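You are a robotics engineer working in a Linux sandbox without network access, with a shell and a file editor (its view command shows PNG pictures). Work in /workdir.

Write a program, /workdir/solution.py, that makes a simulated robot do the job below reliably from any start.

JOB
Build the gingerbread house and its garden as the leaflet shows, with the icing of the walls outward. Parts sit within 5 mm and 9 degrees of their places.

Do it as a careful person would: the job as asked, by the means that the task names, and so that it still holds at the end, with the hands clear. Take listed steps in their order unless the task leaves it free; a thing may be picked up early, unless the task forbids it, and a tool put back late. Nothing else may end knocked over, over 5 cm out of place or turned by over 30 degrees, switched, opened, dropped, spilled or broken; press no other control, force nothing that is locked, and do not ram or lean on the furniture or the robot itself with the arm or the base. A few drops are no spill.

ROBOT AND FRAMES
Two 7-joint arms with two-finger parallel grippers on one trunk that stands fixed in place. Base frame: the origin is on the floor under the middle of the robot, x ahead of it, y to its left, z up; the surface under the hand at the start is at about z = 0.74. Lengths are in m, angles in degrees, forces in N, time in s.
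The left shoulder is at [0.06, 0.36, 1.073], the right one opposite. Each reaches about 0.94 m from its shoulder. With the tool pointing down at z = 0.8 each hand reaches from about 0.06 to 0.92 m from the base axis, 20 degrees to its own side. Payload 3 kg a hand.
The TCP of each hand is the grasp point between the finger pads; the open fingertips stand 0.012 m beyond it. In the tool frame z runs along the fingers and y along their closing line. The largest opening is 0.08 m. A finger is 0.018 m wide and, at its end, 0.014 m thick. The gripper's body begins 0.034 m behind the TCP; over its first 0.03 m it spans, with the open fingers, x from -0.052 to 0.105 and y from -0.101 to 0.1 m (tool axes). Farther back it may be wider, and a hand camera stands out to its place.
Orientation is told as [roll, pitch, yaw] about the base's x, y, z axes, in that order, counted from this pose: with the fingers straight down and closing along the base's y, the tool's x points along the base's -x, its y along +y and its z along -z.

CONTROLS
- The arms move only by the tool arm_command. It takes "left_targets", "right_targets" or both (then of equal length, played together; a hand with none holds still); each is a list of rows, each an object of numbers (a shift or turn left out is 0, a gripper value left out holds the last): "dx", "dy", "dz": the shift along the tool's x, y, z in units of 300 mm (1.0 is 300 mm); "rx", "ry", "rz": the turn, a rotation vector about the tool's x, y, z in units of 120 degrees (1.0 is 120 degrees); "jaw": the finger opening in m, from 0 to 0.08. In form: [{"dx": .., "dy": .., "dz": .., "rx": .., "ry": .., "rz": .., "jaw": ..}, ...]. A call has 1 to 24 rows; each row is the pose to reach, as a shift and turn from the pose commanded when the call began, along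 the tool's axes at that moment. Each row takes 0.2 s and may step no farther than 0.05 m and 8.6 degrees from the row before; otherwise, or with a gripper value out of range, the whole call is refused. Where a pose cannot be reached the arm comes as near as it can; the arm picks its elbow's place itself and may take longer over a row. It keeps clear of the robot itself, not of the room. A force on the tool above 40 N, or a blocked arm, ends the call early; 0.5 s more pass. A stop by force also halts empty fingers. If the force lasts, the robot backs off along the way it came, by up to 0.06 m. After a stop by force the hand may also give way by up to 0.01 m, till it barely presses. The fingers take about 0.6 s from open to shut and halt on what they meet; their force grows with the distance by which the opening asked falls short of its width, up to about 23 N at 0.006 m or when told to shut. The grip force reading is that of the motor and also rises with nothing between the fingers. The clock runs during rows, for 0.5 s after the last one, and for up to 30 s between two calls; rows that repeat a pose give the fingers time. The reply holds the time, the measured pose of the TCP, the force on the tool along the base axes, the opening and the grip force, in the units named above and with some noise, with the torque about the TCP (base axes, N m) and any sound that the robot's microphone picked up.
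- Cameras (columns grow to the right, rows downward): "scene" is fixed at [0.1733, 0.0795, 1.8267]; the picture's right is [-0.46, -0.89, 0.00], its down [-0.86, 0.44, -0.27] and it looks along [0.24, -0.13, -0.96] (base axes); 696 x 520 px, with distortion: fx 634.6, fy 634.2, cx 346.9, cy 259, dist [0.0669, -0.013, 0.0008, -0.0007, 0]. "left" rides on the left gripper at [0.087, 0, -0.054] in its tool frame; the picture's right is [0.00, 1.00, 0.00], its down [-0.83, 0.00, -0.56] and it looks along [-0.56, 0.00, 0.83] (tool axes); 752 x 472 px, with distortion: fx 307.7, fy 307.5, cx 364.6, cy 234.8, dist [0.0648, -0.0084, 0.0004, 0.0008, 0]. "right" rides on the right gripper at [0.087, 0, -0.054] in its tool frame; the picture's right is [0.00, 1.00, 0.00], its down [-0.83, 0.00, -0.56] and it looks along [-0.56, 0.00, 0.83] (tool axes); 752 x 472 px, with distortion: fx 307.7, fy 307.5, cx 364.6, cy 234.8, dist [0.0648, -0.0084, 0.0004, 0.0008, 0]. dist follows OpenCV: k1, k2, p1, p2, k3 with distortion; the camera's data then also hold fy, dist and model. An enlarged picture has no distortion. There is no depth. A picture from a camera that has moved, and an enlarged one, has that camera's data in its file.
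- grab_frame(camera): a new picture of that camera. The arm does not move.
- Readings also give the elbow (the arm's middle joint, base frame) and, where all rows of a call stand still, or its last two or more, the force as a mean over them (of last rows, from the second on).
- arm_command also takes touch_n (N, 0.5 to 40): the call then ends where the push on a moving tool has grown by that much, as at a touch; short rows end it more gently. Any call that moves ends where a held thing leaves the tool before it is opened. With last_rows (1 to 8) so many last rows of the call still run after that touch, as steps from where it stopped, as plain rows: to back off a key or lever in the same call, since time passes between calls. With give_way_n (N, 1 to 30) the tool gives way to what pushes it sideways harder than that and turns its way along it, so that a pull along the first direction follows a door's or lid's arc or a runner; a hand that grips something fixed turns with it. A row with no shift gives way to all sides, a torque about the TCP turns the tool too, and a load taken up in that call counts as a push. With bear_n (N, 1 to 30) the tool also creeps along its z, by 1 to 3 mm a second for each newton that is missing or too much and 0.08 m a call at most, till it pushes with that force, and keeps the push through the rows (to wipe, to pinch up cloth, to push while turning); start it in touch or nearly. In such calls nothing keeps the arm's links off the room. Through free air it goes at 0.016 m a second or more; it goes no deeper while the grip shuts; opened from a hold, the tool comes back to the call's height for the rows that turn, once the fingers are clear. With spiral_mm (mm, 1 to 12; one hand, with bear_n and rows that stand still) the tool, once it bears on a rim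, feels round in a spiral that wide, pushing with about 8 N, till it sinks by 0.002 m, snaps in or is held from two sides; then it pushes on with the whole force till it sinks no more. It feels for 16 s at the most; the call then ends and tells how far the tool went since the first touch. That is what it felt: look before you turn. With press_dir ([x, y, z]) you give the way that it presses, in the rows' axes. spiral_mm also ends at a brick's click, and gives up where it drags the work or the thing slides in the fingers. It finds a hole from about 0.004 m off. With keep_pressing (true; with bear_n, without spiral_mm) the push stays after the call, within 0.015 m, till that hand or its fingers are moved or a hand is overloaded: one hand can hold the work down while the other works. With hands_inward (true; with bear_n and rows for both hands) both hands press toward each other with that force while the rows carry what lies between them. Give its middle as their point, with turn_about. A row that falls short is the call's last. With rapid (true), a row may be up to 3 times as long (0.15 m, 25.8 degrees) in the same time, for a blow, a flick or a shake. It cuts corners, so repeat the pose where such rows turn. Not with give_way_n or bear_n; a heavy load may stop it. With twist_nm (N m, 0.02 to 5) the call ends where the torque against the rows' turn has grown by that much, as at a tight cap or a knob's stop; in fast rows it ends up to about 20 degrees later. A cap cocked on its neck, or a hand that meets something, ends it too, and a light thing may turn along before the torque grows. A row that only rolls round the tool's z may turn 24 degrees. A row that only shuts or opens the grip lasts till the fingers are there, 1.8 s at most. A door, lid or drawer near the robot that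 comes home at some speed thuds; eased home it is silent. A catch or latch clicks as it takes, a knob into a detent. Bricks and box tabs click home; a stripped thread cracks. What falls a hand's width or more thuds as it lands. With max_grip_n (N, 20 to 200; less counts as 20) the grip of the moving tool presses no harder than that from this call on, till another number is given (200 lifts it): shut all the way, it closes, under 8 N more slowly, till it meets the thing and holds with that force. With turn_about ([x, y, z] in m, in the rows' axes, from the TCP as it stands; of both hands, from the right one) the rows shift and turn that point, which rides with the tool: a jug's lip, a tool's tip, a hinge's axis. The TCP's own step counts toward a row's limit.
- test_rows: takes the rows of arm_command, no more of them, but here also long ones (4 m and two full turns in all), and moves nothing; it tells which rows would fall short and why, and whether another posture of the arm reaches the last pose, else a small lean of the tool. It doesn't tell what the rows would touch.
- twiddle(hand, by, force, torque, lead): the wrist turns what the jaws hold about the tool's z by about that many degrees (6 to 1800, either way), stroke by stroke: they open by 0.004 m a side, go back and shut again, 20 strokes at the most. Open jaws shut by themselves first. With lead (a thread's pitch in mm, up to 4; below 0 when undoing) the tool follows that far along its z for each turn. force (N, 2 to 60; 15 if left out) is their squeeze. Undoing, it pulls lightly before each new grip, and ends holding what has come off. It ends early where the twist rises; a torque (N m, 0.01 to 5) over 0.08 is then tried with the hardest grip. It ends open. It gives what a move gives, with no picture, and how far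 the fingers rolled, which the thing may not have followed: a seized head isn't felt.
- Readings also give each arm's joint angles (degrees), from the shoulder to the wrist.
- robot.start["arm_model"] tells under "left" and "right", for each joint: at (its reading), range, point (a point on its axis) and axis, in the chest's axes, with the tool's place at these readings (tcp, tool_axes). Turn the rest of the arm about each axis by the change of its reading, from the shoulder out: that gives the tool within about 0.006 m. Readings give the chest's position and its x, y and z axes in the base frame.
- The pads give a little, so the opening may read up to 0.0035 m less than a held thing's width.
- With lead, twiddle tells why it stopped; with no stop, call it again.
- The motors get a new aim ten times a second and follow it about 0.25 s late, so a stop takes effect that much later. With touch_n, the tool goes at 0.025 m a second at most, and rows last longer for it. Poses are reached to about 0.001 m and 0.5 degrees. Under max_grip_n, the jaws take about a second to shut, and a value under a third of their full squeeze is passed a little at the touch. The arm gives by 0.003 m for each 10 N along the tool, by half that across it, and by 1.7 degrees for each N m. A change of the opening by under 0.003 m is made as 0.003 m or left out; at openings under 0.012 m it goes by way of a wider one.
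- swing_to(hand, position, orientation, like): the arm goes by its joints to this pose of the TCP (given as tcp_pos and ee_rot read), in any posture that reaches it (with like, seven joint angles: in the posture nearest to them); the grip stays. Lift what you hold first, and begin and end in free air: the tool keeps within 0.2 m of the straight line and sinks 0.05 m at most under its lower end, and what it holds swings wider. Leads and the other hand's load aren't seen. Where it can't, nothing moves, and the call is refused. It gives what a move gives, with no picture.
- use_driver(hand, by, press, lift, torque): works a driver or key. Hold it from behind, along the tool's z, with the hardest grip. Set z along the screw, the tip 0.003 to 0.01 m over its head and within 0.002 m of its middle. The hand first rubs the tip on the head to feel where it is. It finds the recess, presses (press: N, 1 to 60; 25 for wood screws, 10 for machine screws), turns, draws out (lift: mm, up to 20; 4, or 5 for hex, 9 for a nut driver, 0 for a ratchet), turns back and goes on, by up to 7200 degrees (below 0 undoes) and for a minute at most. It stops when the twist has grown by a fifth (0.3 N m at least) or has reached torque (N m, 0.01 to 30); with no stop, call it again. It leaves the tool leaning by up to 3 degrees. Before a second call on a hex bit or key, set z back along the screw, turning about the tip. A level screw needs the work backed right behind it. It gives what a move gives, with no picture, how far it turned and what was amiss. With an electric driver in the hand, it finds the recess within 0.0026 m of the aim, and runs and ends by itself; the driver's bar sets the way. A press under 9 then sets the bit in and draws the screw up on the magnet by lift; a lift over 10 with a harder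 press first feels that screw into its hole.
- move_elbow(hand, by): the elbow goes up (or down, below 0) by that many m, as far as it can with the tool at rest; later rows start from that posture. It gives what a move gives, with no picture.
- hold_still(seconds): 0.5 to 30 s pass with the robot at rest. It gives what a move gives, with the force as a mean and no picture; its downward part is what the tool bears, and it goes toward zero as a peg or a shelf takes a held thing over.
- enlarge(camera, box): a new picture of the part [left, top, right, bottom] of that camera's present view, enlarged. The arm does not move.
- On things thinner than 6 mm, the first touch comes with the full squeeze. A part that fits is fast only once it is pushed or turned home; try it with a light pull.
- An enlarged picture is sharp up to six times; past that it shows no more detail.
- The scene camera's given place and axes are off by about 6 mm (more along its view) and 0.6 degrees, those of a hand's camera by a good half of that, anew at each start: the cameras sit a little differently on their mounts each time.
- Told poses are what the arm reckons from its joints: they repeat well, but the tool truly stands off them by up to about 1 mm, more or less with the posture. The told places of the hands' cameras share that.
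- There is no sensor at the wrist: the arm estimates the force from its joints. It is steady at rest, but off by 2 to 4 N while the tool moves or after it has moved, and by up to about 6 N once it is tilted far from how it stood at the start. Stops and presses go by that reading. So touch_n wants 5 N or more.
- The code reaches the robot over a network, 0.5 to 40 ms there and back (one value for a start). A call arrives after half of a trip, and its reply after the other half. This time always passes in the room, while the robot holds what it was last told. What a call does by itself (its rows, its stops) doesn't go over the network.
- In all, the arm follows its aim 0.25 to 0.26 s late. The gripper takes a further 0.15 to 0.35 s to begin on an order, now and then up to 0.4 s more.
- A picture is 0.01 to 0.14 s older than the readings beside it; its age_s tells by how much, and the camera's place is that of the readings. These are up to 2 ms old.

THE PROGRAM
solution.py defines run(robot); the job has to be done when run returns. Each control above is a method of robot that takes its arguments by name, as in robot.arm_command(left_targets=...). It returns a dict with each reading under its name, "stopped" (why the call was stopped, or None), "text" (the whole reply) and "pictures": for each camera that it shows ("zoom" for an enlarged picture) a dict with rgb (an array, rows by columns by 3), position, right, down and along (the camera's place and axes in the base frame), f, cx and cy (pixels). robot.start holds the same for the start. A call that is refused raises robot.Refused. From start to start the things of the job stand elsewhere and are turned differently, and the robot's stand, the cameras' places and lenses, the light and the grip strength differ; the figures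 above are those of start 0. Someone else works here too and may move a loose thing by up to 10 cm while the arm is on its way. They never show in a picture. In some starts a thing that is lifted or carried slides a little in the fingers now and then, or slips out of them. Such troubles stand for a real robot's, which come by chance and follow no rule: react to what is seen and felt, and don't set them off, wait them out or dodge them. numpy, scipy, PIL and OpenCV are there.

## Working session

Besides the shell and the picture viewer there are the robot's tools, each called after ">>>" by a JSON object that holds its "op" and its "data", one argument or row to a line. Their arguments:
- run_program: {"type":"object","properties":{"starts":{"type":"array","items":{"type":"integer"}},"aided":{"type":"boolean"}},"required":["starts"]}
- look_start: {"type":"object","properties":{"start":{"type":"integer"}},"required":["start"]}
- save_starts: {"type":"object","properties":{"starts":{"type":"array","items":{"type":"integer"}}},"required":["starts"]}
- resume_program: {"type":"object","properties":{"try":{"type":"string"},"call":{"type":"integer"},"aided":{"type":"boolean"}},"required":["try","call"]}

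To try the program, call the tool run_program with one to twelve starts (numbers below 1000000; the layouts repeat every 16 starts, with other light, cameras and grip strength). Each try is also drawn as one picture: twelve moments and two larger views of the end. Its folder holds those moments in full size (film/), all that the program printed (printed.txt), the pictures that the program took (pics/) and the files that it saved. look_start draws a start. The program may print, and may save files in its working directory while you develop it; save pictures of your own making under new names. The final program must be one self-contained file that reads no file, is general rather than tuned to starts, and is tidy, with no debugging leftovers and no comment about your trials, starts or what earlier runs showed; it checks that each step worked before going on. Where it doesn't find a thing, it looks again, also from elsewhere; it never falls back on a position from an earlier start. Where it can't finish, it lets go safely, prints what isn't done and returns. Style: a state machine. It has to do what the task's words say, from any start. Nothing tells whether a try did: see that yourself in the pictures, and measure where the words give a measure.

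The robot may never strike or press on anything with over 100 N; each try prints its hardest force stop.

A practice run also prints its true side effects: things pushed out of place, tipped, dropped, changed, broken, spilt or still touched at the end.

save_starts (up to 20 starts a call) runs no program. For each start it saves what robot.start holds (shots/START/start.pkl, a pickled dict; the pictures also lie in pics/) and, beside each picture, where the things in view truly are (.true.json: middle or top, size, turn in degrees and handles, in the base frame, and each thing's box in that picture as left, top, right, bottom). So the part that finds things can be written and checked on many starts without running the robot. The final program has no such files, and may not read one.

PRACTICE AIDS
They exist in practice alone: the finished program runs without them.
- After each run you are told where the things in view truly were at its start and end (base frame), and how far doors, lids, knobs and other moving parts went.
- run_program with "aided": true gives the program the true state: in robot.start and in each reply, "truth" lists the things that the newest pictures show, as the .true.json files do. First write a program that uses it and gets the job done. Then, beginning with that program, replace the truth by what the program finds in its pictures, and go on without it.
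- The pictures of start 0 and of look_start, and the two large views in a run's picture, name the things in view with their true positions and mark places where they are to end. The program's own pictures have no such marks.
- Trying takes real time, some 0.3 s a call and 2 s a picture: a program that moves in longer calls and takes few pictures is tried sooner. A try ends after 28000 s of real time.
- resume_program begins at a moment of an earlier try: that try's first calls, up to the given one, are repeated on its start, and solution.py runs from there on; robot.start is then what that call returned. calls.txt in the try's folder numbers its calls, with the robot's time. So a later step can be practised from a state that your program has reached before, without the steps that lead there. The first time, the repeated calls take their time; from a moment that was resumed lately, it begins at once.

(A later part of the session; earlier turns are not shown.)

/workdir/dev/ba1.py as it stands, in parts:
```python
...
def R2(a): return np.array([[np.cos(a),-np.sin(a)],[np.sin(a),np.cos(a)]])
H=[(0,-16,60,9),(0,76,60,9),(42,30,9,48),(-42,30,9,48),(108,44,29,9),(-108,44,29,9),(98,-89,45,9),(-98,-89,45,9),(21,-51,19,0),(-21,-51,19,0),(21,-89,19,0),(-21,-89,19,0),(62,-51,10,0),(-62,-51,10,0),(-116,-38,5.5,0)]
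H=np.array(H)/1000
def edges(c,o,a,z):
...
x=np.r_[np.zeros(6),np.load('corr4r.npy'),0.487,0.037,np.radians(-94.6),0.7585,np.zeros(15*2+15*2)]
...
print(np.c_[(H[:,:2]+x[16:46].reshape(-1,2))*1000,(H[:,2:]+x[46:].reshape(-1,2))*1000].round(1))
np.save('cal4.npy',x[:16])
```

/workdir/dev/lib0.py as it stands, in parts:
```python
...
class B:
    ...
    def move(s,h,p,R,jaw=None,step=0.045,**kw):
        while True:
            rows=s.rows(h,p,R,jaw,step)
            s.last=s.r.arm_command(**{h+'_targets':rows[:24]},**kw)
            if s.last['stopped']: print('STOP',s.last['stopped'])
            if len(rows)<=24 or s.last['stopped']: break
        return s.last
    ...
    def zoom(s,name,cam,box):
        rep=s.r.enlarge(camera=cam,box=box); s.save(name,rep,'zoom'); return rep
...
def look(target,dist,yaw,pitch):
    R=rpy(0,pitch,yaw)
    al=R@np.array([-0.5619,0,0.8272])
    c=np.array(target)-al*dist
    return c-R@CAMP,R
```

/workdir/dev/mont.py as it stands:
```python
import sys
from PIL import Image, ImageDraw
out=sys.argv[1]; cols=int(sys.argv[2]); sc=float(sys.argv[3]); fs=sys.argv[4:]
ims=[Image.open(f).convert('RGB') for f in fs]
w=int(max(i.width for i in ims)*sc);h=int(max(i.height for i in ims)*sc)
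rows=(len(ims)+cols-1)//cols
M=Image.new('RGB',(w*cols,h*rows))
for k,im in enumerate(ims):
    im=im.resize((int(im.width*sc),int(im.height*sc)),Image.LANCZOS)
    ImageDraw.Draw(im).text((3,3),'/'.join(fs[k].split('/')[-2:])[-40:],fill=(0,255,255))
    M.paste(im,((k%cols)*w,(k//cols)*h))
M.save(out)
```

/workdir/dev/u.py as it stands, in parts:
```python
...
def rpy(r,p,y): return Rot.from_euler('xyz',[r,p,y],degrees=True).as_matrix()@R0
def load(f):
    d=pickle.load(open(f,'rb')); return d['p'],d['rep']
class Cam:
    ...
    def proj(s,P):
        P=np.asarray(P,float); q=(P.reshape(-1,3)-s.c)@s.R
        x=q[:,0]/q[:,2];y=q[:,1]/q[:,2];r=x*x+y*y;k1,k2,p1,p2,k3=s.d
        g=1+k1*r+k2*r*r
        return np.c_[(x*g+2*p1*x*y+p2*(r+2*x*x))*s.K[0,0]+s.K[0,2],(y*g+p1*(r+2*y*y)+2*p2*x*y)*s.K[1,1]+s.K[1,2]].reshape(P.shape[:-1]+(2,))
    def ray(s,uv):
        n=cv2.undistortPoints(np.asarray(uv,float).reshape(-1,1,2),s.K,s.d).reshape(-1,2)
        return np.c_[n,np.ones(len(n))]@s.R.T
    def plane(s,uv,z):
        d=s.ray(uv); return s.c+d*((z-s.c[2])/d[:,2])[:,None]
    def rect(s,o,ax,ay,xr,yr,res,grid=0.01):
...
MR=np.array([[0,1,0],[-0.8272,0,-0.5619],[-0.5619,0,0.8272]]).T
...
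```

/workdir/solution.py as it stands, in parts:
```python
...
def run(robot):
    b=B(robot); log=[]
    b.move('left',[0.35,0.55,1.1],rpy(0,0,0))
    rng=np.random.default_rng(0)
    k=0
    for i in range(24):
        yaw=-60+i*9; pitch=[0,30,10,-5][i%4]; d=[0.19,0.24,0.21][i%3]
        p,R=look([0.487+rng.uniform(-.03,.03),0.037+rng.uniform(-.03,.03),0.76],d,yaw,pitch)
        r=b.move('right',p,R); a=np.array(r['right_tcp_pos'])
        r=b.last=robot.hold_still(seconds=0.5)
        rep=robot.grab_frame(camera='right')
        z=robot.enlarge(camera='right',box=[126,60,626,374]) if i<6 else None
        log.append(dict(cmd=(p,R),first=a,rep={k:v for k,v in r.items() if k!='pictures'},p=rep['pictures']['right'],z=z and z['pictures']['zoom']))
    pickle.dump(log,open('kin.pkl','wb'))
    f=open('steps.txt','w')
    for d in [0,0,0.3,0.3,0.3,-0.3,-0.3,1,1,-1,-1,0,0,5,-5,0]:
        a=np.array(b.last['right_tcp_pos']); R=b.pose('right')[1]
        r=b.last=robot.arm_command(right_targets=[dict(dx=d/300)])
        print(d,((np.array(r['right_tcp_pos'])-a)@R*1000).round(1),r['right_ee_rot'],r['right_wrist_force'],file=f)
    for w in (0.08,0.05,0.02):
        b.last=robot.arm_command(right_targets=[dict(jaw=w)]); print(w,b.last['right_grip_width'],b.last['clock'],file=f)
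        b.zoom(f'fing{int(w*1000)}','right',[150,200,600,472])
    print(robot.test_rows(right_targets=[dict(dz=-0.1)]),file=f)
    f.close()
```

```bash
cd /workdir/dev; cat ../runs/007_start4/steps.txt | cut -c1-300; cat > k1.py <<'E'
from u import *
from scipy.optimize import least_squares
np.set_printoptions(precision=2,suppress=True,linewidth=200)
src=open('ba1.py').read()
exec(src[src.index('def R2'):src.index("P=[load")].replace("H=np.array(H)/1000","H=np.array([(0,-16,61,8.8),(0,76,61,8.8),(42,30,8.8,49),(-42,30,8.8,49),(108,44,29,8.8),(-108,44,29,8.8),(98,-90,45,8.8),(-98,-90,45,8.8),(21,-52,19.2,0),(-21,-52,19.2,0),(21,-90,19.2,0),(-21,-90,19.2,0),(62,-52,10.2,0),(-62,-52,10.2,0),(-116,-38,5.6,0)])/1000"))
L=pickle.load(open('../runs/007_start4/kin.pkl','rb')); x=np.load('cal4.npy'); o=x[12:14]+[0.0004,0]
def pnp(p):
    cc=x[6:12].copy()
    for it in range(2):
        e=edges(Cam(p,cc),o,x[14],x[15])
        j=np.array([q[0] for q in e]);pp=np.array([q[1] for q in e]);n=np.array([q[2] for q in e]);uv=np.array([q[3] for q in e])
        s=least_squares(lambda c:(((Cam(p,c).plane(uv,x[15])[:,:2]-o)@R2(x[14])-H[j,:2]-pp)*n).sum(1)*1000,cc,x_scale=1e-3,loss='soft_l1',f_scale=.2); cc=s.x
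    return Cam(p,cc),cc,np.sqrt(np.mean(s.fun**2))
out=[]
for l in L:
    c,cc,r=pnp(l['p']); t=np.array(l['rep']['right_tcp_pos']);R=rpy(*l['rep']['right_ee_rot']); c0=Cam(l['p'])
    print('told',cc[:3]*1000,np.degrees(cc[3:]),'tcp',R.T@(c.c-t)*1000,np.degrees(Rot.from_matrix(MR.T@R.T@c.R).as_rotvec()),'d',(c0.c-t-R@[.0866,0,-.0538])*1000,'err',(t-l['cmd'][0])*1000,(t-l['first'])*1000,round(r,2))
    if l['z']: c2,cc,r=pnp(l['z']); print('   z',cc[:3]*1000,np.degrees(cc[3:]),round(r,2))
    out.append((c.c,c.R,t,R,c0.c,c0.R,l['rep']['right_joint angles']))
pickle.dump(out,open('k1.pkl','wb'))
E
python3 k1.py
```

```text
0 [0.  0.  0.1] [-0.2, -4.9, 147.0] [-0.5, 0.8, -0.3]
0 [0. 0. 0.] [-0.2, -4.9, 147.0] [-0.5, 0.9, -0.4]
0.3 [0. 0. 0.] [-0.2, -4.9, 147.0] [-0.6, 0.8, -0.4]
0.3 [0. 0. 0.] [-0.2, -4.9, 147.0] [-0.4, 0.7, -0.4]
0.3 [0. 0. 0.] [-0.2, -4.9, 147.0] [-0.6, 0.7, -0.3]
-0.3 [0. 0. 0.] [-0.2, -4.9, 147.0] [-0.4, 0.7, -0.4]
-0.3 [0. 0. 0.] [-0.2, -4.9, 147.0] [-0.6, 0.8, -0.4]
1 [ 1.4  0.2 -0. ] [-0.2, -4.9, 147.0] [-0.3, 0.2, 0.0]
1 [-0.1 -0.   0.1] [-0.2, -4.9, 147.0] [-0.3, 0.2, -0.2]
-1 [0. 0. 0.] [-0.2, -4.9, 147.0] [-0.2, 0.1, -0.3]
-1 [-1.7 -0.1  0. ] [-0.2, -4.9, 147.0] [-0.8, 0.4, -0.5]
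0 [ 0.2 -0.  -0.1] [-0.2, -4.9, 147.0] [-0.9, 0.3, -0.6]
0 [0.  0.  0.1] [-0.2, -4.9, 147.0] [-0.7, 0.2, -0.6]
5 [6.  0.  0.3] [-0.2, -4.9, 147.0] [-0.6, 0.5, 0.2]
-5 [-5.9 -0.2  0. ] [-0.2, -4.9, 147.0] [-0.9, 0.8, -0.5]
0 [ 0.1 -0.1  0.1] [-0.2, -4.9, 147.0] [-0.7, 0.8, -0.3]
0.08 0.0801 72.0
0.05 0.0499 73.2
0.02 0.02 74.3
{'stopped': None, 'text': 'every row is in reach', 'every row is in reach': '', 'pictures': {}}
told [ 0.83 -0.49 -7.04] [-0.24  0.55 -0.36] tcp [ 89.82   1.06 -59.14] [-0.26  0.5  -0.23] d [ 0.76 -0.88 -0.2 ] err [ 0.36 -0.4   0.23] [ 0.   0.  -0.1] 0.29
   z [ 1.   -0.32 -6.9 ] [-0.13  0.5  -0.38] 0.55
told [ 1.42 -0.26 -6.77] [-0.19  0.39 -0.43] tcp [ 89.96   1.58 -59.48] [-0.29  0.38 -0.26] d [ 0.55 -0.45 -0.14] err [-0.55 -0.44 -0.99] [-0.3  0.4 -0.1] 0.13
   z [ 1.18 -0.36 -6.58] [-0.16  0.42 -0.42] 0.24
told [ 1.27 -0.07 -6.83] [-0.17  0.51 -0.38] tcp [ 89.56   1.09 -59.38] [-0.26  0.41 -0.29] d [ 0.56 -0.75 -0.19] err [-0.06  0.22  0.42] [-0.6 -0.9  0.2] 0.15
   z [ 1.16  0.22 -6.71] [-0.03  0.53 -0.38] 0.35
told [ 0.96 -0.26 -6.75] [-0.26  0.57 -0.37] tcp [ 89.64   0.75 -58.82] [-0.32  0.5  -0.26] d [ 0.72 -0.73 -0.32] err [ 0.45 -0.09  0.65] [-0.5  0.5 -0.1] 0.35
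   z [ 0.79 -0.22 -6.51] [-0.18  0.61 -0.35] 0.58
told [ 1.03  0.11 -6.65] [-0.19  0.57 -0.36] tcp [ 89.61   0.54 -59.15] [-0.29  0.5  -0.24] d [ 0.38 -0.72 -0.2 ] err [-0.2  -0.37 -0.63] [-0.1  0.1  0.1] 0.28
   z [ 0.99  0.12 -6.54] [-0.12  0.56 -0.37] 0.44
told [ 1.38 -0.19 -6.66] [-0.23  0.39 -0.43] tcp [ 89.9    0.88 -59.5 ] [-0.27  0.36 -0.28] d [ 0.52 -0.66 -0.04] err [-0.34  0.38  0.23] [-0.1  1.2  0.2] 0.12
   z [ 1.23 -0.36 -6.48] [-0.22  0.41 -0.43] 0.14
told [ 1.2   0.13 -6.49] [-0.27  0.5  -0.41] tcp [ 89.63   0.75 -59.05] [-0.31  0.38 -0.31] d [ 0.42 -0.51 -0.28] err [ 0.19  0.22 -0.03] [-0.4  0.4  0.1] 0.2
told [ 0.88  0.18 -6.71] [-0.27  0.55 -0.36] tcp [ 89.47   0.42 -58.71] [-0.28  0.41 -0.23] d [ 0.85 -0.42 -0.67] err [-0.59 -0.49  0.19] [ 0.2  0.1 -0.5] 0.19
told [ 0.89  0.2  -6.48] [-0.27  0.55 -0.38] tcp [ 89.61   0.04 -58.97] [-0.28  0.48 -0.26] d [ 0.63 -0.74 -0.3 ] err [ 0.23 -0.14 -0.51] [0.2 0.4 0.2] 0.16
told [ 1.05  0.07 -6.91] [-0.18  0.42 -0.42] tcp [ 89.95   0.08 -59.4 ] [-0.26  0.42 -0.3 ] d [ 0.66 -0.78 -0.38] err [0.24 0.39 0.07] [ 0.6 -0.5 -0.5] 0.22
told [ 0.89  0.37 -6.49] [-0.26  0.48 -0.4 ] tcp [ 89.85   0.18 -59.17] [-0.33  0.38 -0.25] d [ 0.41 -0.59 -0.22] err [ 0.28  0.96 -0.64] [0.1 0.1 0. ] 0.19
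told [ 0.62  0.19 -6.31] [-0.29  0.58 -0.36] tcp [ 89.85   0.04 -59.15] [-0.29  0.42 -0.25] d [ 0.47 -0.38  0.03] err [-0.33 -0.23  0.25] [-0.8 -0.1 -0.6] 0.16
told [ 0.65  0.47 -6.14] [-0.27  0.55 -0.38] tcp [ 89.92  -0.28 -58.95] [-0.26  0.47 -0.32] d [ 0.52 -0.82 -0.2 ] err [0.5  0.06 0.03] [0.  0.  0.1] 0.15
told [ 0.88  0.43 -6.89] [-0.21  0.38 -0.41] tcp [ 90.13   0.16 -59.17] [-0.22  0.33 -0.31] d [ 0.45 -0.65 -0.48] err [-0.62 -0.6   0.51] [-0.1  0.  -0.1] 0.2
told [ 0.59  0.8  -6.39] [-0.21  0.49 -0.39] tcp [ 90.02  -0.51 -59.16] [-0.21  0.44 -0.23] d [ 0.79 -0.95 -0.29] err [-0.47 -0.43  0.12] [-0.2 -0.1  0.1] 0.23
told [ 0.11  0.58 -6.24] [-0.28  0.59 -0.36] tcp [ 90.23  -0.37 -58.79] [-0.3   0.46 -0.25] d [ 0.33 -0.66 -0.55] err [ 0.12  0.47 -0.25] [-0.2  0.5 -0.1] 0.2
told [ 0.13  0.57 -6.43] [-0.24  0.6  -0.36] tcp [ 90.34  -0.56 -59.25] [-0.25  0.51 -0.21] d [ 0.63 -0.66 -0.2 ] err [-0.2  -0.2  -0.53] [ 0.2 -0.3 -0.1] 0.21
told [ 0.63  0.81 -6.78] [-0.18  0.39 -0.41] tcp [ 90.46  -0.01 -59.09] [-0.17  0.36 -0.31] d [ 0.69 -0.98 -0.31] err [ 0.21  0.12 -0.07] [-0.1 -0.1  0. ] 0.2
told [ 0.05  0.61 -6.56] [-0.22  0.54 -0.41] tcp [ 90.52  -0.29 -58.95] [-0.23  0.46 -0.34] d [ 0.52 -0.75 -0.48] err [-0.07  0.14  0.27] [0.  0.1 0.1] 0.29
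told [-0.35  0.44 -6.33] [-0.32  0.63 -0.34] tcp [ 90.99  -0.77 -58.88] [-0.27  0.53 -0.2 ] d [ 0.82 -0.92 -0.51] err [-0.34  1.    0.09] [0.  0.1 0. ] 0.28
told [-0.27  0.34 -6.5 ] [-0.26  0.62 -0.37] tcp [ 90.87  -0.6  -59.08] [-0.29  0.52 -0.26] d [ 0.74 -0.61 -0.3 ] err [ 0.21 -1.47 -0.11] [ 0.1 -0.1 -0.1] 0.2
told [ 0.14  0.39 -6.69] [-0.2   0.42 -0.4 ] tcp [ 90.88   0.04 -58.73] [-0.15  0.41 -0.23] d [ 0.8  -0.83 -0.29] err [0.03 0.14 0.17] [-0.2  0.1 -0.1] 0.4
told [-0.13  0.21 -6.5 ] [-0.26  0.5  -0.42] tcp [ 91.07   0.14 -58.86] [-0.3   0.41 -0.32] d [ 0.6  -0.9  -0.25] err [ 0.43 -0.37 -0.14] [ 0.9 -0.6  0.4] 0.34
told [-0.63  0.13 -6.57] [-0.28  0.62 -0.38] tcp [ 91.12  -0.31 -58.88] [-0.28  0.53 -0.26] d [ 0.58 -0.75 -0.51] err [-0.28  0.21  0.45] [0.  0.3 0.2] 0.2
```

```bash
cd /workdir/dev; cat > k2.py <<'E'
from u import *
np.set_printoptions(precision=3,suppress=True,linewidth=200)
L=pickle.load(open('../runs/007_start4/kin.pkl','rb'))
A=[];b=[]
for l in L:
    c=Cam(l['p']);t=np.array(l['rep']['right_tcp_pos']);R=rpy(*l['rep']['right_ee_rot']); A.append(np.c_[R,np.eye(3)]); b.append(c.c-t)
x,res,*_=np.linalg.lstsq(np.vstack(A),np.concatenate(b),rcond=None); print(x*1000,np.sqrt(res/72)*1000)
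def reg(p,z):
    c=Cam(p);cz=Cam(z); h,w=z['rgb'].shape[:2]; U,V=np.meshgrid(np.arange(w),np.arange(h))
    uv=c.proj(cz.c+cz.ray(np.c_[U.ravel(),V.ravel()])).reshape(h,w,2).astype(np.float32)
    a=cv2.remap(p['rgb'][...,1].astype(np.float32),uv[...,0],uv[...,1],cv2.INTER_CUBIC); bb=z['rgb'][...,1].astype(np.float32)
    k=z['f']/p['f']; a=cv2.GaussianBlur(a,(0,0),1.0*k); bb=cv2.GaussianBlur(bb,(0,0),1.2*k)
    M=np.eye(2,3,dtype=np.float32); cc,M=cv2.findTransformECC(a,bb,M,cv2.MOTION_AFFINE,(3,100,1e-7),None,1)
    print(round(k,2),z['rgb'].shape,z['cx'],z['cy'],'shift at centre (zoom px)',M@[w/2,h/2,1]-[w/2,h/2],(M[:,:2]-np.eye(2)).ravel()*1000,round(cc,4))
for l in L[:3]: reg(l['p'],l['z'])
D='../runs/005_start4/'
for n in('slot0','slot1','slot2'): reg(load(D+'Lbase0.pkl')[0],load(D+n+'.pkl')[0])
E
python3 k2.py; cd ..; R=runs/007_start4; python3 dev/mont.py pics/a.png 2 1 $R/fing80.png $R/fing20.png
```

```text
[ 86.632   0.053 -53.514   0.646  -0.707  -0.032] [0.144]
1.53 (472, 752, 3) 360.8 261.7 shift at centre (zoom px) [0.106 0.513] [-0.126  0.457  0.097  0.836] 0.9976
1.53 (472, 752, 3) 360.8 261.7 shift at centre (zoom px) [0.14  0.468] [ 0.156 -0.041 -0.055  0.979] 0.998
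1.53 (472, 752, 3) 360.8 261.7 shift at centre (zoom px) [0.029 0.471] [ 0.204  0.13  -0.041  1.066] 0.9984
5.98 (472, 752, 3) 329.4 327.1 shift at centre (zoom px) [1.291 2.133] [-0.578  1.015 -1.949  5.17 ] 0.997
6.03 (472, 752, 3) 686.9 745.5 shift at centre (zoom px) [1.52  2.222] [ 2.765 -3.338 -4.103  2.571] 0.9969
6.0 (472, 752, 3) -318.3 564.4 shift at centre (zoom px) [2.857 0.941] [  8.905 -17.277  -7.841  20.069] 0.9832
```

View /workdir/pics/a.png

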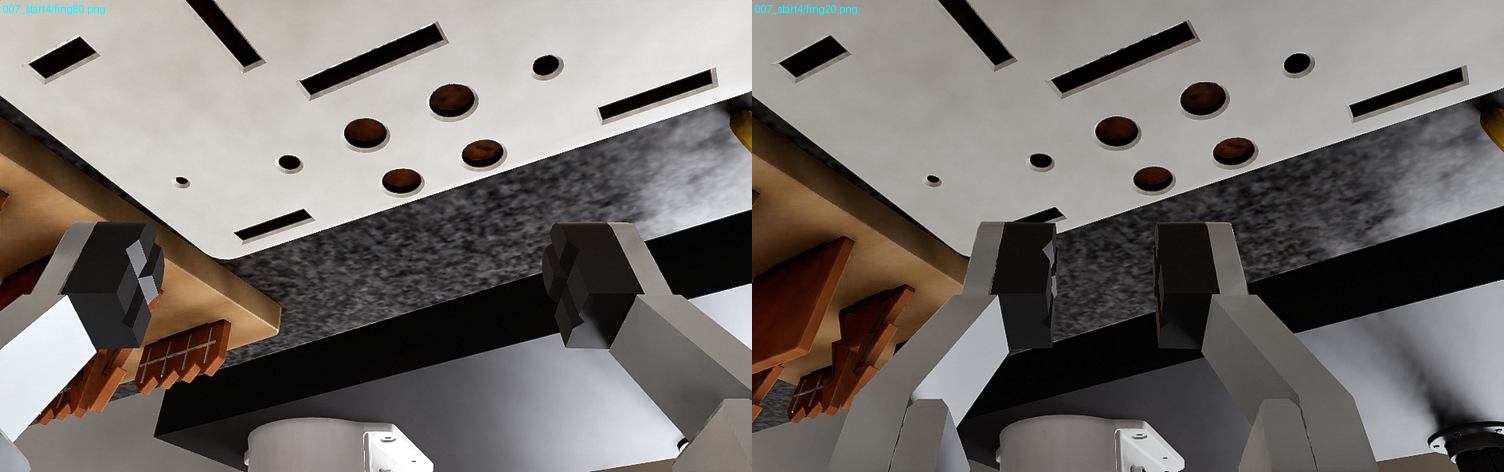

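```bash
cd /workdir
cat dev/lib0.py > solution.py; cat >> solution.py <<'E'
def run(robot):
    b=B(robot)
    def settle(): b.last=robot.hold_still(seconds=0.5)
    b.move('left',[0.35,0.55,1.1],rpy(0,0,0))
    def peek(name,t,size,yaw,pitch,d):
        p,R=look(t,d,yaw,pitch)
        b.last=robot.swing_to(hand='right',position=[float(v) for v in p],orientation=[0,pitch,yaw]); settle()
        h=307.7*size/d/2; b.zoom(name,'right',[364-h*1.59,235-h,364+h*1.59,235+h])
    peek('roofT',[0.517,-0.213,0.765],0.14,0,34,0.24)
    peek('roofS',[0.581,-0.334,0.768],0.085,102,-35,0.30)
    peek('caneS',[0.379,-0.335,0.79],0.085,180,-35,0.36)
    peek('gum',[0.338,-0.243,0.768],0.07,90,-30,0.32)
    peek('lolT',[0.33,-0.09,0.75],0.10,0,34,0.24)
    peek('lolS',[0.33,-0.09,0.75],0.10,115,-25,0.28)
    peek('leaf',[0.75,0.04,0.85],0.40,90,0,0.36)
    peek('leaf2',[0.72,0.04,0.85],0.50,0,10,0.40)
E
```

```text
(no output)
```

>>> {"op": "run_program", "data": {
  "starts": [4]
}}

```text
start 4: the program ran to its end; ended at 35 s after 25 calls; force stops 0; side effects: none; picture: runs/008_start4/film.png
truly, at the start (base frame, m): iced house base middle [0.487, 0.037, 0.75], turned -94.0 degrees; back gable middle [0.555, 0.367, 0.798], turned -90.0 degrees; front gable middle [0.5, 0.283, 0.798], turned -90.0 degrees; side wall middle [0.445, 0.378, 0.781], turned -90.0 degrees; side wall middle [0.445, 0.272, 0.781], turned -90.0 degrees; lower tree half middle [0.39, 0.378, 0.783], turned -90.0 degrees; gingerbread fence middle [0.335, 0.378, 0.767], turned -90.0 degrees; lower tree half middle [0.39, 0.272, 0.783], turned -90.0 degrees; gingerbread fence middle [0.335, 0.272, 0.767], turned -90.0 degrees; upper tree half middle [0.555, 0.255, 0.782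], turned -90.0 degrees; roof panel middle [0.517, -0.213, 0.769], turned -90.0 degrees; candy cane middle [0.379, -0.199, 0.782], turned -90.0 degrees; upper tree half middle [0.5, 0.395, 0.782], turned -90.0 degrees; roof panel middle [0.581, -0.334, 0.769], turned 12.0 degrees; candy cane middle [0.379, -0.335, 0.782], turned -90.0 degrees; sugar stick middle [0.427, -0.265, 0.765], turned -90.0 degrees
truly, at the end (base frame, m): iced house base middle [0.487, 0.037, 0.75], turned -94.0 degrees; back gable middle [0.555, 0.367, 0.798], turned -90.0 degrees; front gable middle [0.5, 0.283, 0.798], turned -90.0 degrees; side wall middle [0.445, 0.378, 0.781], turned -90.0 degrees; side wall middle [0.445, 0.272, 0.781], turned -90.0 degrees; lower tree half middle [0.39, 0.378, 0.783], turned -90.0 degrees; gingerbread fence middle [0.335, 0.378, 0.767], turned -90.0 degrees; lower tree half middle [0.39, 0.272, 0.783], turned -90.0 degrees; gingerbread fence middle [0.335, 0.272, 0.767], turned -90.0 degrees; upper tree half middle [0.555, 0.255, 0.782], turned -90.0 degrees; roof panel middle [0.517, -0.213, 0.769], turned -90.0 degrees; candy cane middle [0.379, -0.199, 0.782], turned -90.0 degrees; upper tree half middle [0.5, 0.395, 0.782], turned -90.0 degrees; roof panel middle [0.581, -0.334, 0.769], turned 12.0 degrees; red gumdrop middle [0.5, -0.127, 0.75], turned 8.0 degrees; green gumdrop middle [0.386, -0.145, 0.75], turned 173.0 degrees
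```

```bash
cd /workdir; R=runs/008_start4; python3 dev/mont.py pics/a.png 3 0.66 $R/roofT.png $R/roofS.png $R/caneS.png $R/gum.png $R/lolT.png $R/lolS.png $R/leaf.png $R/leaf2.png
```

```text
(no output)
```

View /workdir/pics/a.png

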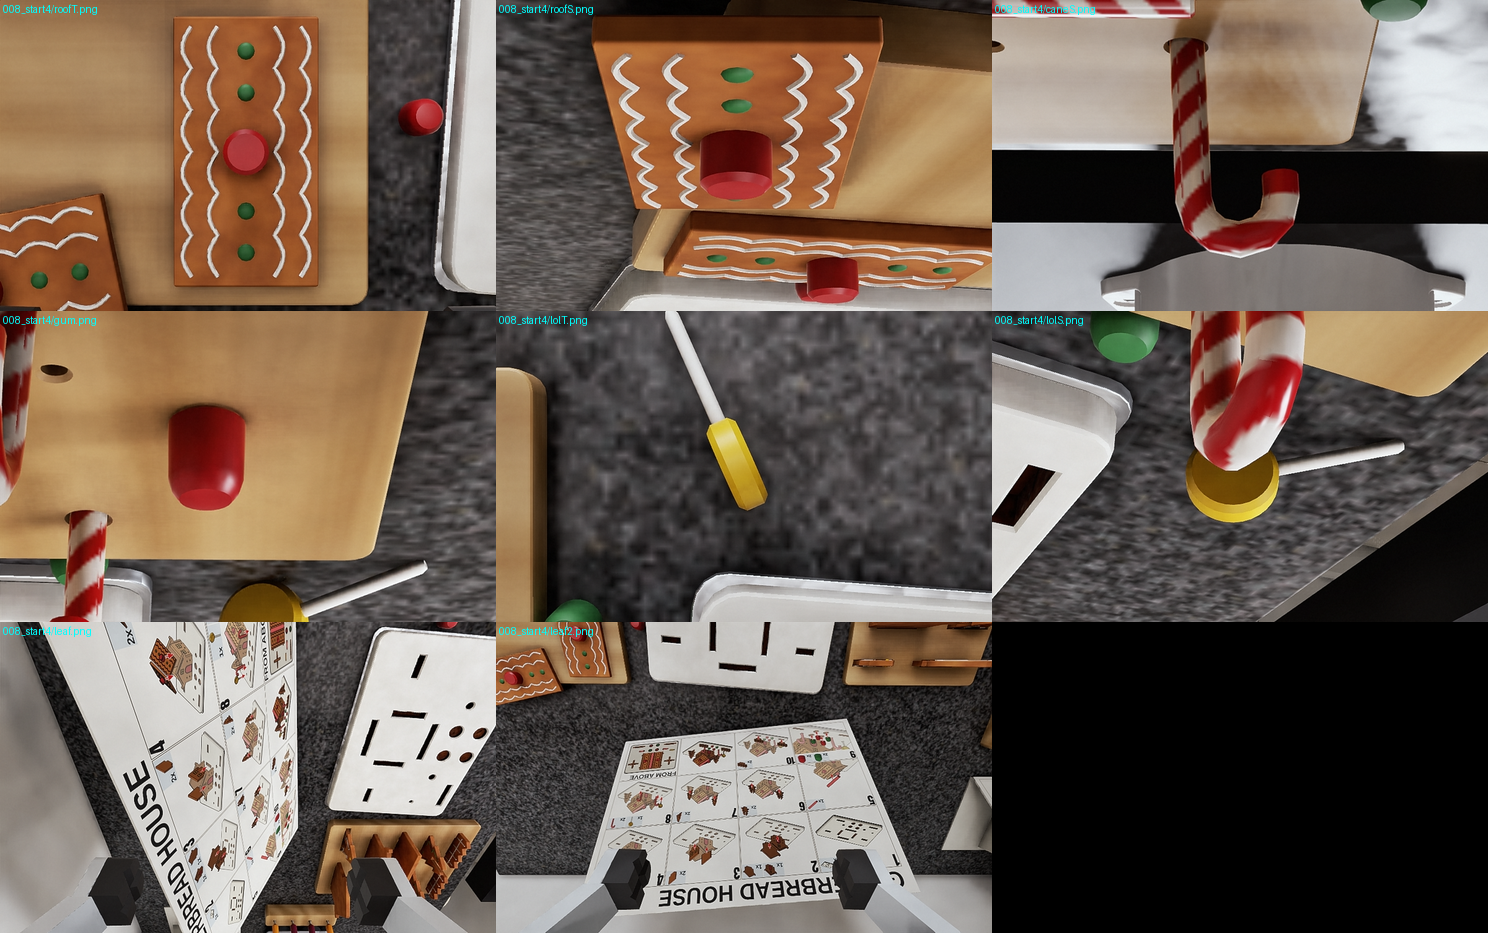

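```bash
cd /workdir/dev; cat > m3.py <<'E'
from u import *
D='../runs/008_start4/'; x=np.load('cal4.npy')
def C(n,D=D,k=6): return Cam(load(D+n+'.pkl')[0],x[k:k+6])
X,Y,Z=np.eye(3)
ims=[]
ims.append(C('caneS').rect([0.379,-0.335,0.758],-Y,Z,(-.03,.03),(-.01,.07),0.000125,0.005))
ims.append(C('gum').rect([0.338,-0.243,0.758],X,Z,(-.03,.03),(-.01,.07),0.000125,0.005))
a=np.radians(12); ax=np.array([np.cos(a),np.sin(a),0])
ims.append(C('roofS').rect([0.581,-0.334,0.758],ax,Z,(-.03,.03),(-.01,.07),0.000125,0.005))
r1=np.hstack(ims)
ims=[]
c=C('lolT'); P=c.plane([[345,165],[392,297],[262,0]],0.755); print(P)
d=P[0]-P[1]; d/=np.linalg.norm(d); o=(P[0]+P[1])/2; o[2]=0.74
ims.append(C('lolS').rect(o,d,Z,(-.025,.075),(-.01,.05),0.000125,0.005))
ims.append(C('lolT').rect(o+[0,0,.015],d,np.cross(Z,d),(-.025,.055),(-.03,.03),0.000125,0.005))
r2=np.hstack(ims); w=min(r1.shape[1],r2.shape[1])
cv2.imwrite('../pics/a.png',np.vstack([r1[:,:w],r2[:,:w]]))
D4='../runs/004_start4/'
for nm,k,o in(('board0',6,[0.45,-0.265,0.758]),('rack0',0,[0.445,0.325,0.758])):
    c=C(nm,D4,k); res=0.00025; im=c.rect(o,X,Y,(-.2,.2),(-.15,.15),res,0).astype(float)
    m=((im[...,2]>1.15*im[...,1])&(im[...,2]>70))
    print(nm,'x',[(np.nonzero(m[r])[0][[0,-1]]*res-.2+o[0]).round(4) for r in (450,600,750)],'y',[(0.15-np.nonzero(m[:,r])[0][[0,-1]]*res+o[1]).round(4) for r in (330,400,650)])
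c=C('board0',D4); print('holes',c.plane([[346.5,178.5],[285,178],[436,181]],0.758))
c=C('boardz0',D4); print('pegs',c.plane([[215,222],[231,222],[215,231],[215,271],[410,224],[426,224],[410,273]],0.765))
c=C('roofT'); print('roof',c.plane([[264,26],[482,26],[482,433],[264,433]],0.764))
# leaflet corners
def tri(cs,uvs):
    A=np.zeros((3,3));b=np.zeros(3)
    for c,uv in zip(cs,uvs):
        d=c.ray(uv)[0];d/=np.linalg.norm(d);M=np.eye(3)-np.outer(d,d);A+=M;b+=M@c.c
    return np.linalg.solve(A,b)
sc=Cam(pickle.load(open('../shots/4/start.pkl','rb'))['pictures']['scene']); l2=C('leaf2')
print(tri([sc,l2],[(258,161),(531,147)]),tri([sc,l2],[(242,-1),(640,409)]),tri([sc,l2],[(524,12),(124,446)]),l2.plane([(531,147),(197,181)],0.742))
E
python3 m3.py
```

```text
[[ 0.31755462 -0.09488198  0.755     ]
 [ 0.34556212 -0.08483457  0.755     ]
 [ 0.28270885 -0.11251924  0.755     ]]
board0 x [array([0.251, 0.59 ]), array([0.3012, 0.59  ]), array([0.3015, 0.6138])] y [array([-0.1553, -0.3745]), array([-0.1553, -0.3745]), array([-0.1555, -0.3748])]
rack0 x [array([0.301 , 0.6018]), array([0.245 , 0.5902]), array([0.245 , 0.5905])] y [array([0.4342, 0.214 ]), array([0.4345, 0.2163]), array([0.4348, 0.1898])]
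holes [[ 0.37999818 -0.26485253  0.758     ]
 [ 0.38059853 -0.31982197  0.758     ]
 [ 0.38114326 -0.18429867  0.758     ]]
pegs [[ 0.41726968 -0.31363495  0.765     ]
 [ 0.41716596 -0.30624876  0.765     ]
 [ 0.4214316  -0.3135826   0.765     ]
 [ 0.43993566 -0.31334982  0.765     ]
 [ 0.41692965 -0.22335787  0.765     ]
 [ 0.41682553 -0.21592772  0.765     ]
 [ 0.43966303 -0.22303947  0.765     ]]
roof [[ 0.45641284 -0.24611113  0.764     ]
 [ 0.4564063  -0.18004878  0.764     ]
 [ 0.58011227 -0.18001338  0.764     ]
 [ 0.57997732 -0.24639624  0.764     ]]
[0.66426014 0.2600651  0.67283046] [0.79770093 0.25675531 0.99784866] [ 0.82178932 -0.14791781  1.02020395] [[ 0.65249196  0.23422452  0.742     ]
 [ 0.69774345 -0.18558921  0.742     ]]
```

View /workdir/pics/a.png

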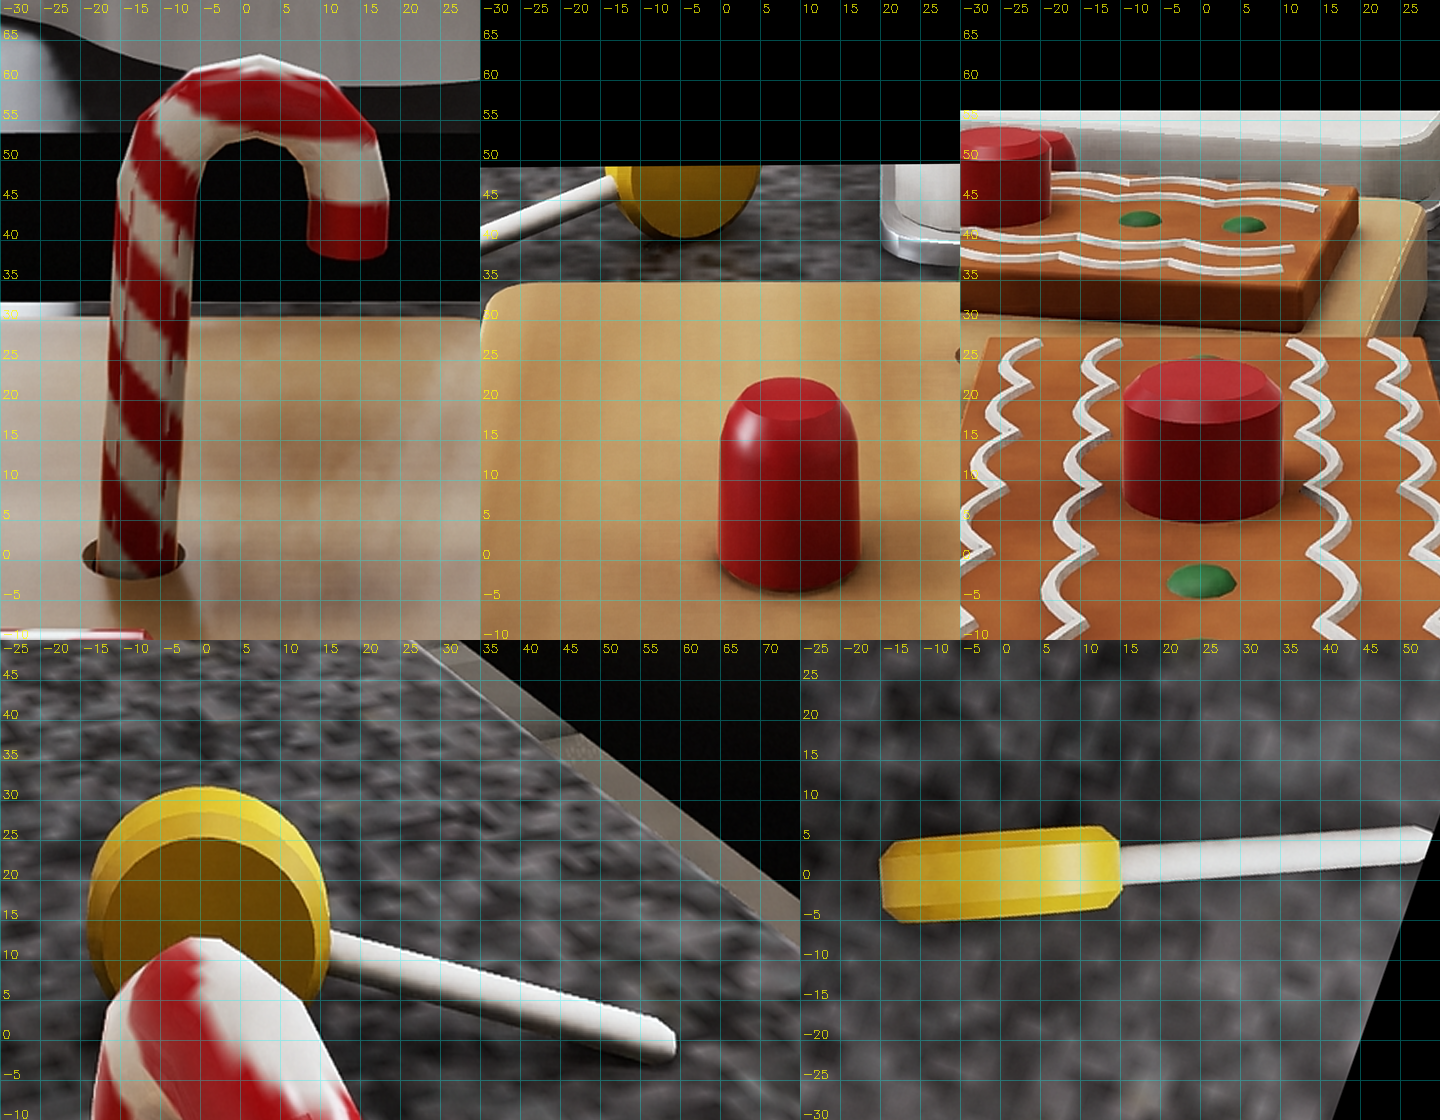

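```bash
cd /workdir
cat dev/lib0.py > solution.py; cat >> solution.py <<'E'
def run(robot):
    b=B(robot); log=[]
    T={t['name']:t for t in robot.start['truth']}
    def go(h,p,pitch,yaw):
        b.last=robot.swing_to(hand=h,position=[float(v) for v in p],orientation=[0,float(pitch),float(yaw)])
    def shot(h,tag,box=None):
        r=robot.enlarge(camera=h,box=box) if box else robot.grab_frame(camera=h)
        log.append(dict(tag=tag,h=h,p=r['pictures']['zoom' if box else h],rep={k:v for k,v in b.last.items() if k!='pictures'},truth=r['truth']))
    def peek(h,tag,t,d,yaw,pitch,box=None):
        p,R=look(t,d,yaw,pitch)
        try: go(h,p,pitch,yaw); shot(h,tag,box)
        except robot.Refused as e: print('REF',tag,yaw,pitch,str(e)[:100])
    go('left',[0.48,0.25,1.12],20,0); go('right',[0.48,-0.22,1.12],20,0)
    shot('left','over'); shot('right','over')
    bc=np.array([t for t in log[-1]['truth'] if 'base' in t['name']][0]['centre'])+[0,0,0.01]
    go('right',[0.35,-0.55,1.1],0,0)
    for h,s in (('left',-1),('right',1)):
        for yaw,pitch,d in [(0,34,0.27),(-45,-5,0.27),(45,-10,0.27),(135,0,0.27),(90,30,0.27)]:
            peek(h,'cal',bc,d,s*yaw,pitch)
        if h=='left':
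            peek(h,'rack',bc+[0,0.3,0],0.33,0,15); peek(h,'rack',bc+[0,0.3,0],0.3,-90,10)
            go('left',[0.35,0.55,1.1],0,0)
    for yaw,pitch in [(0,30),(90,5),(-70,5)]:
        peek('right','board',bc+[-0.02,-0.27,0],0.32,yaw,pitch)
    pickle.dump(log,open('log.pkl','wb'))
E
```

```text
(no output)
```

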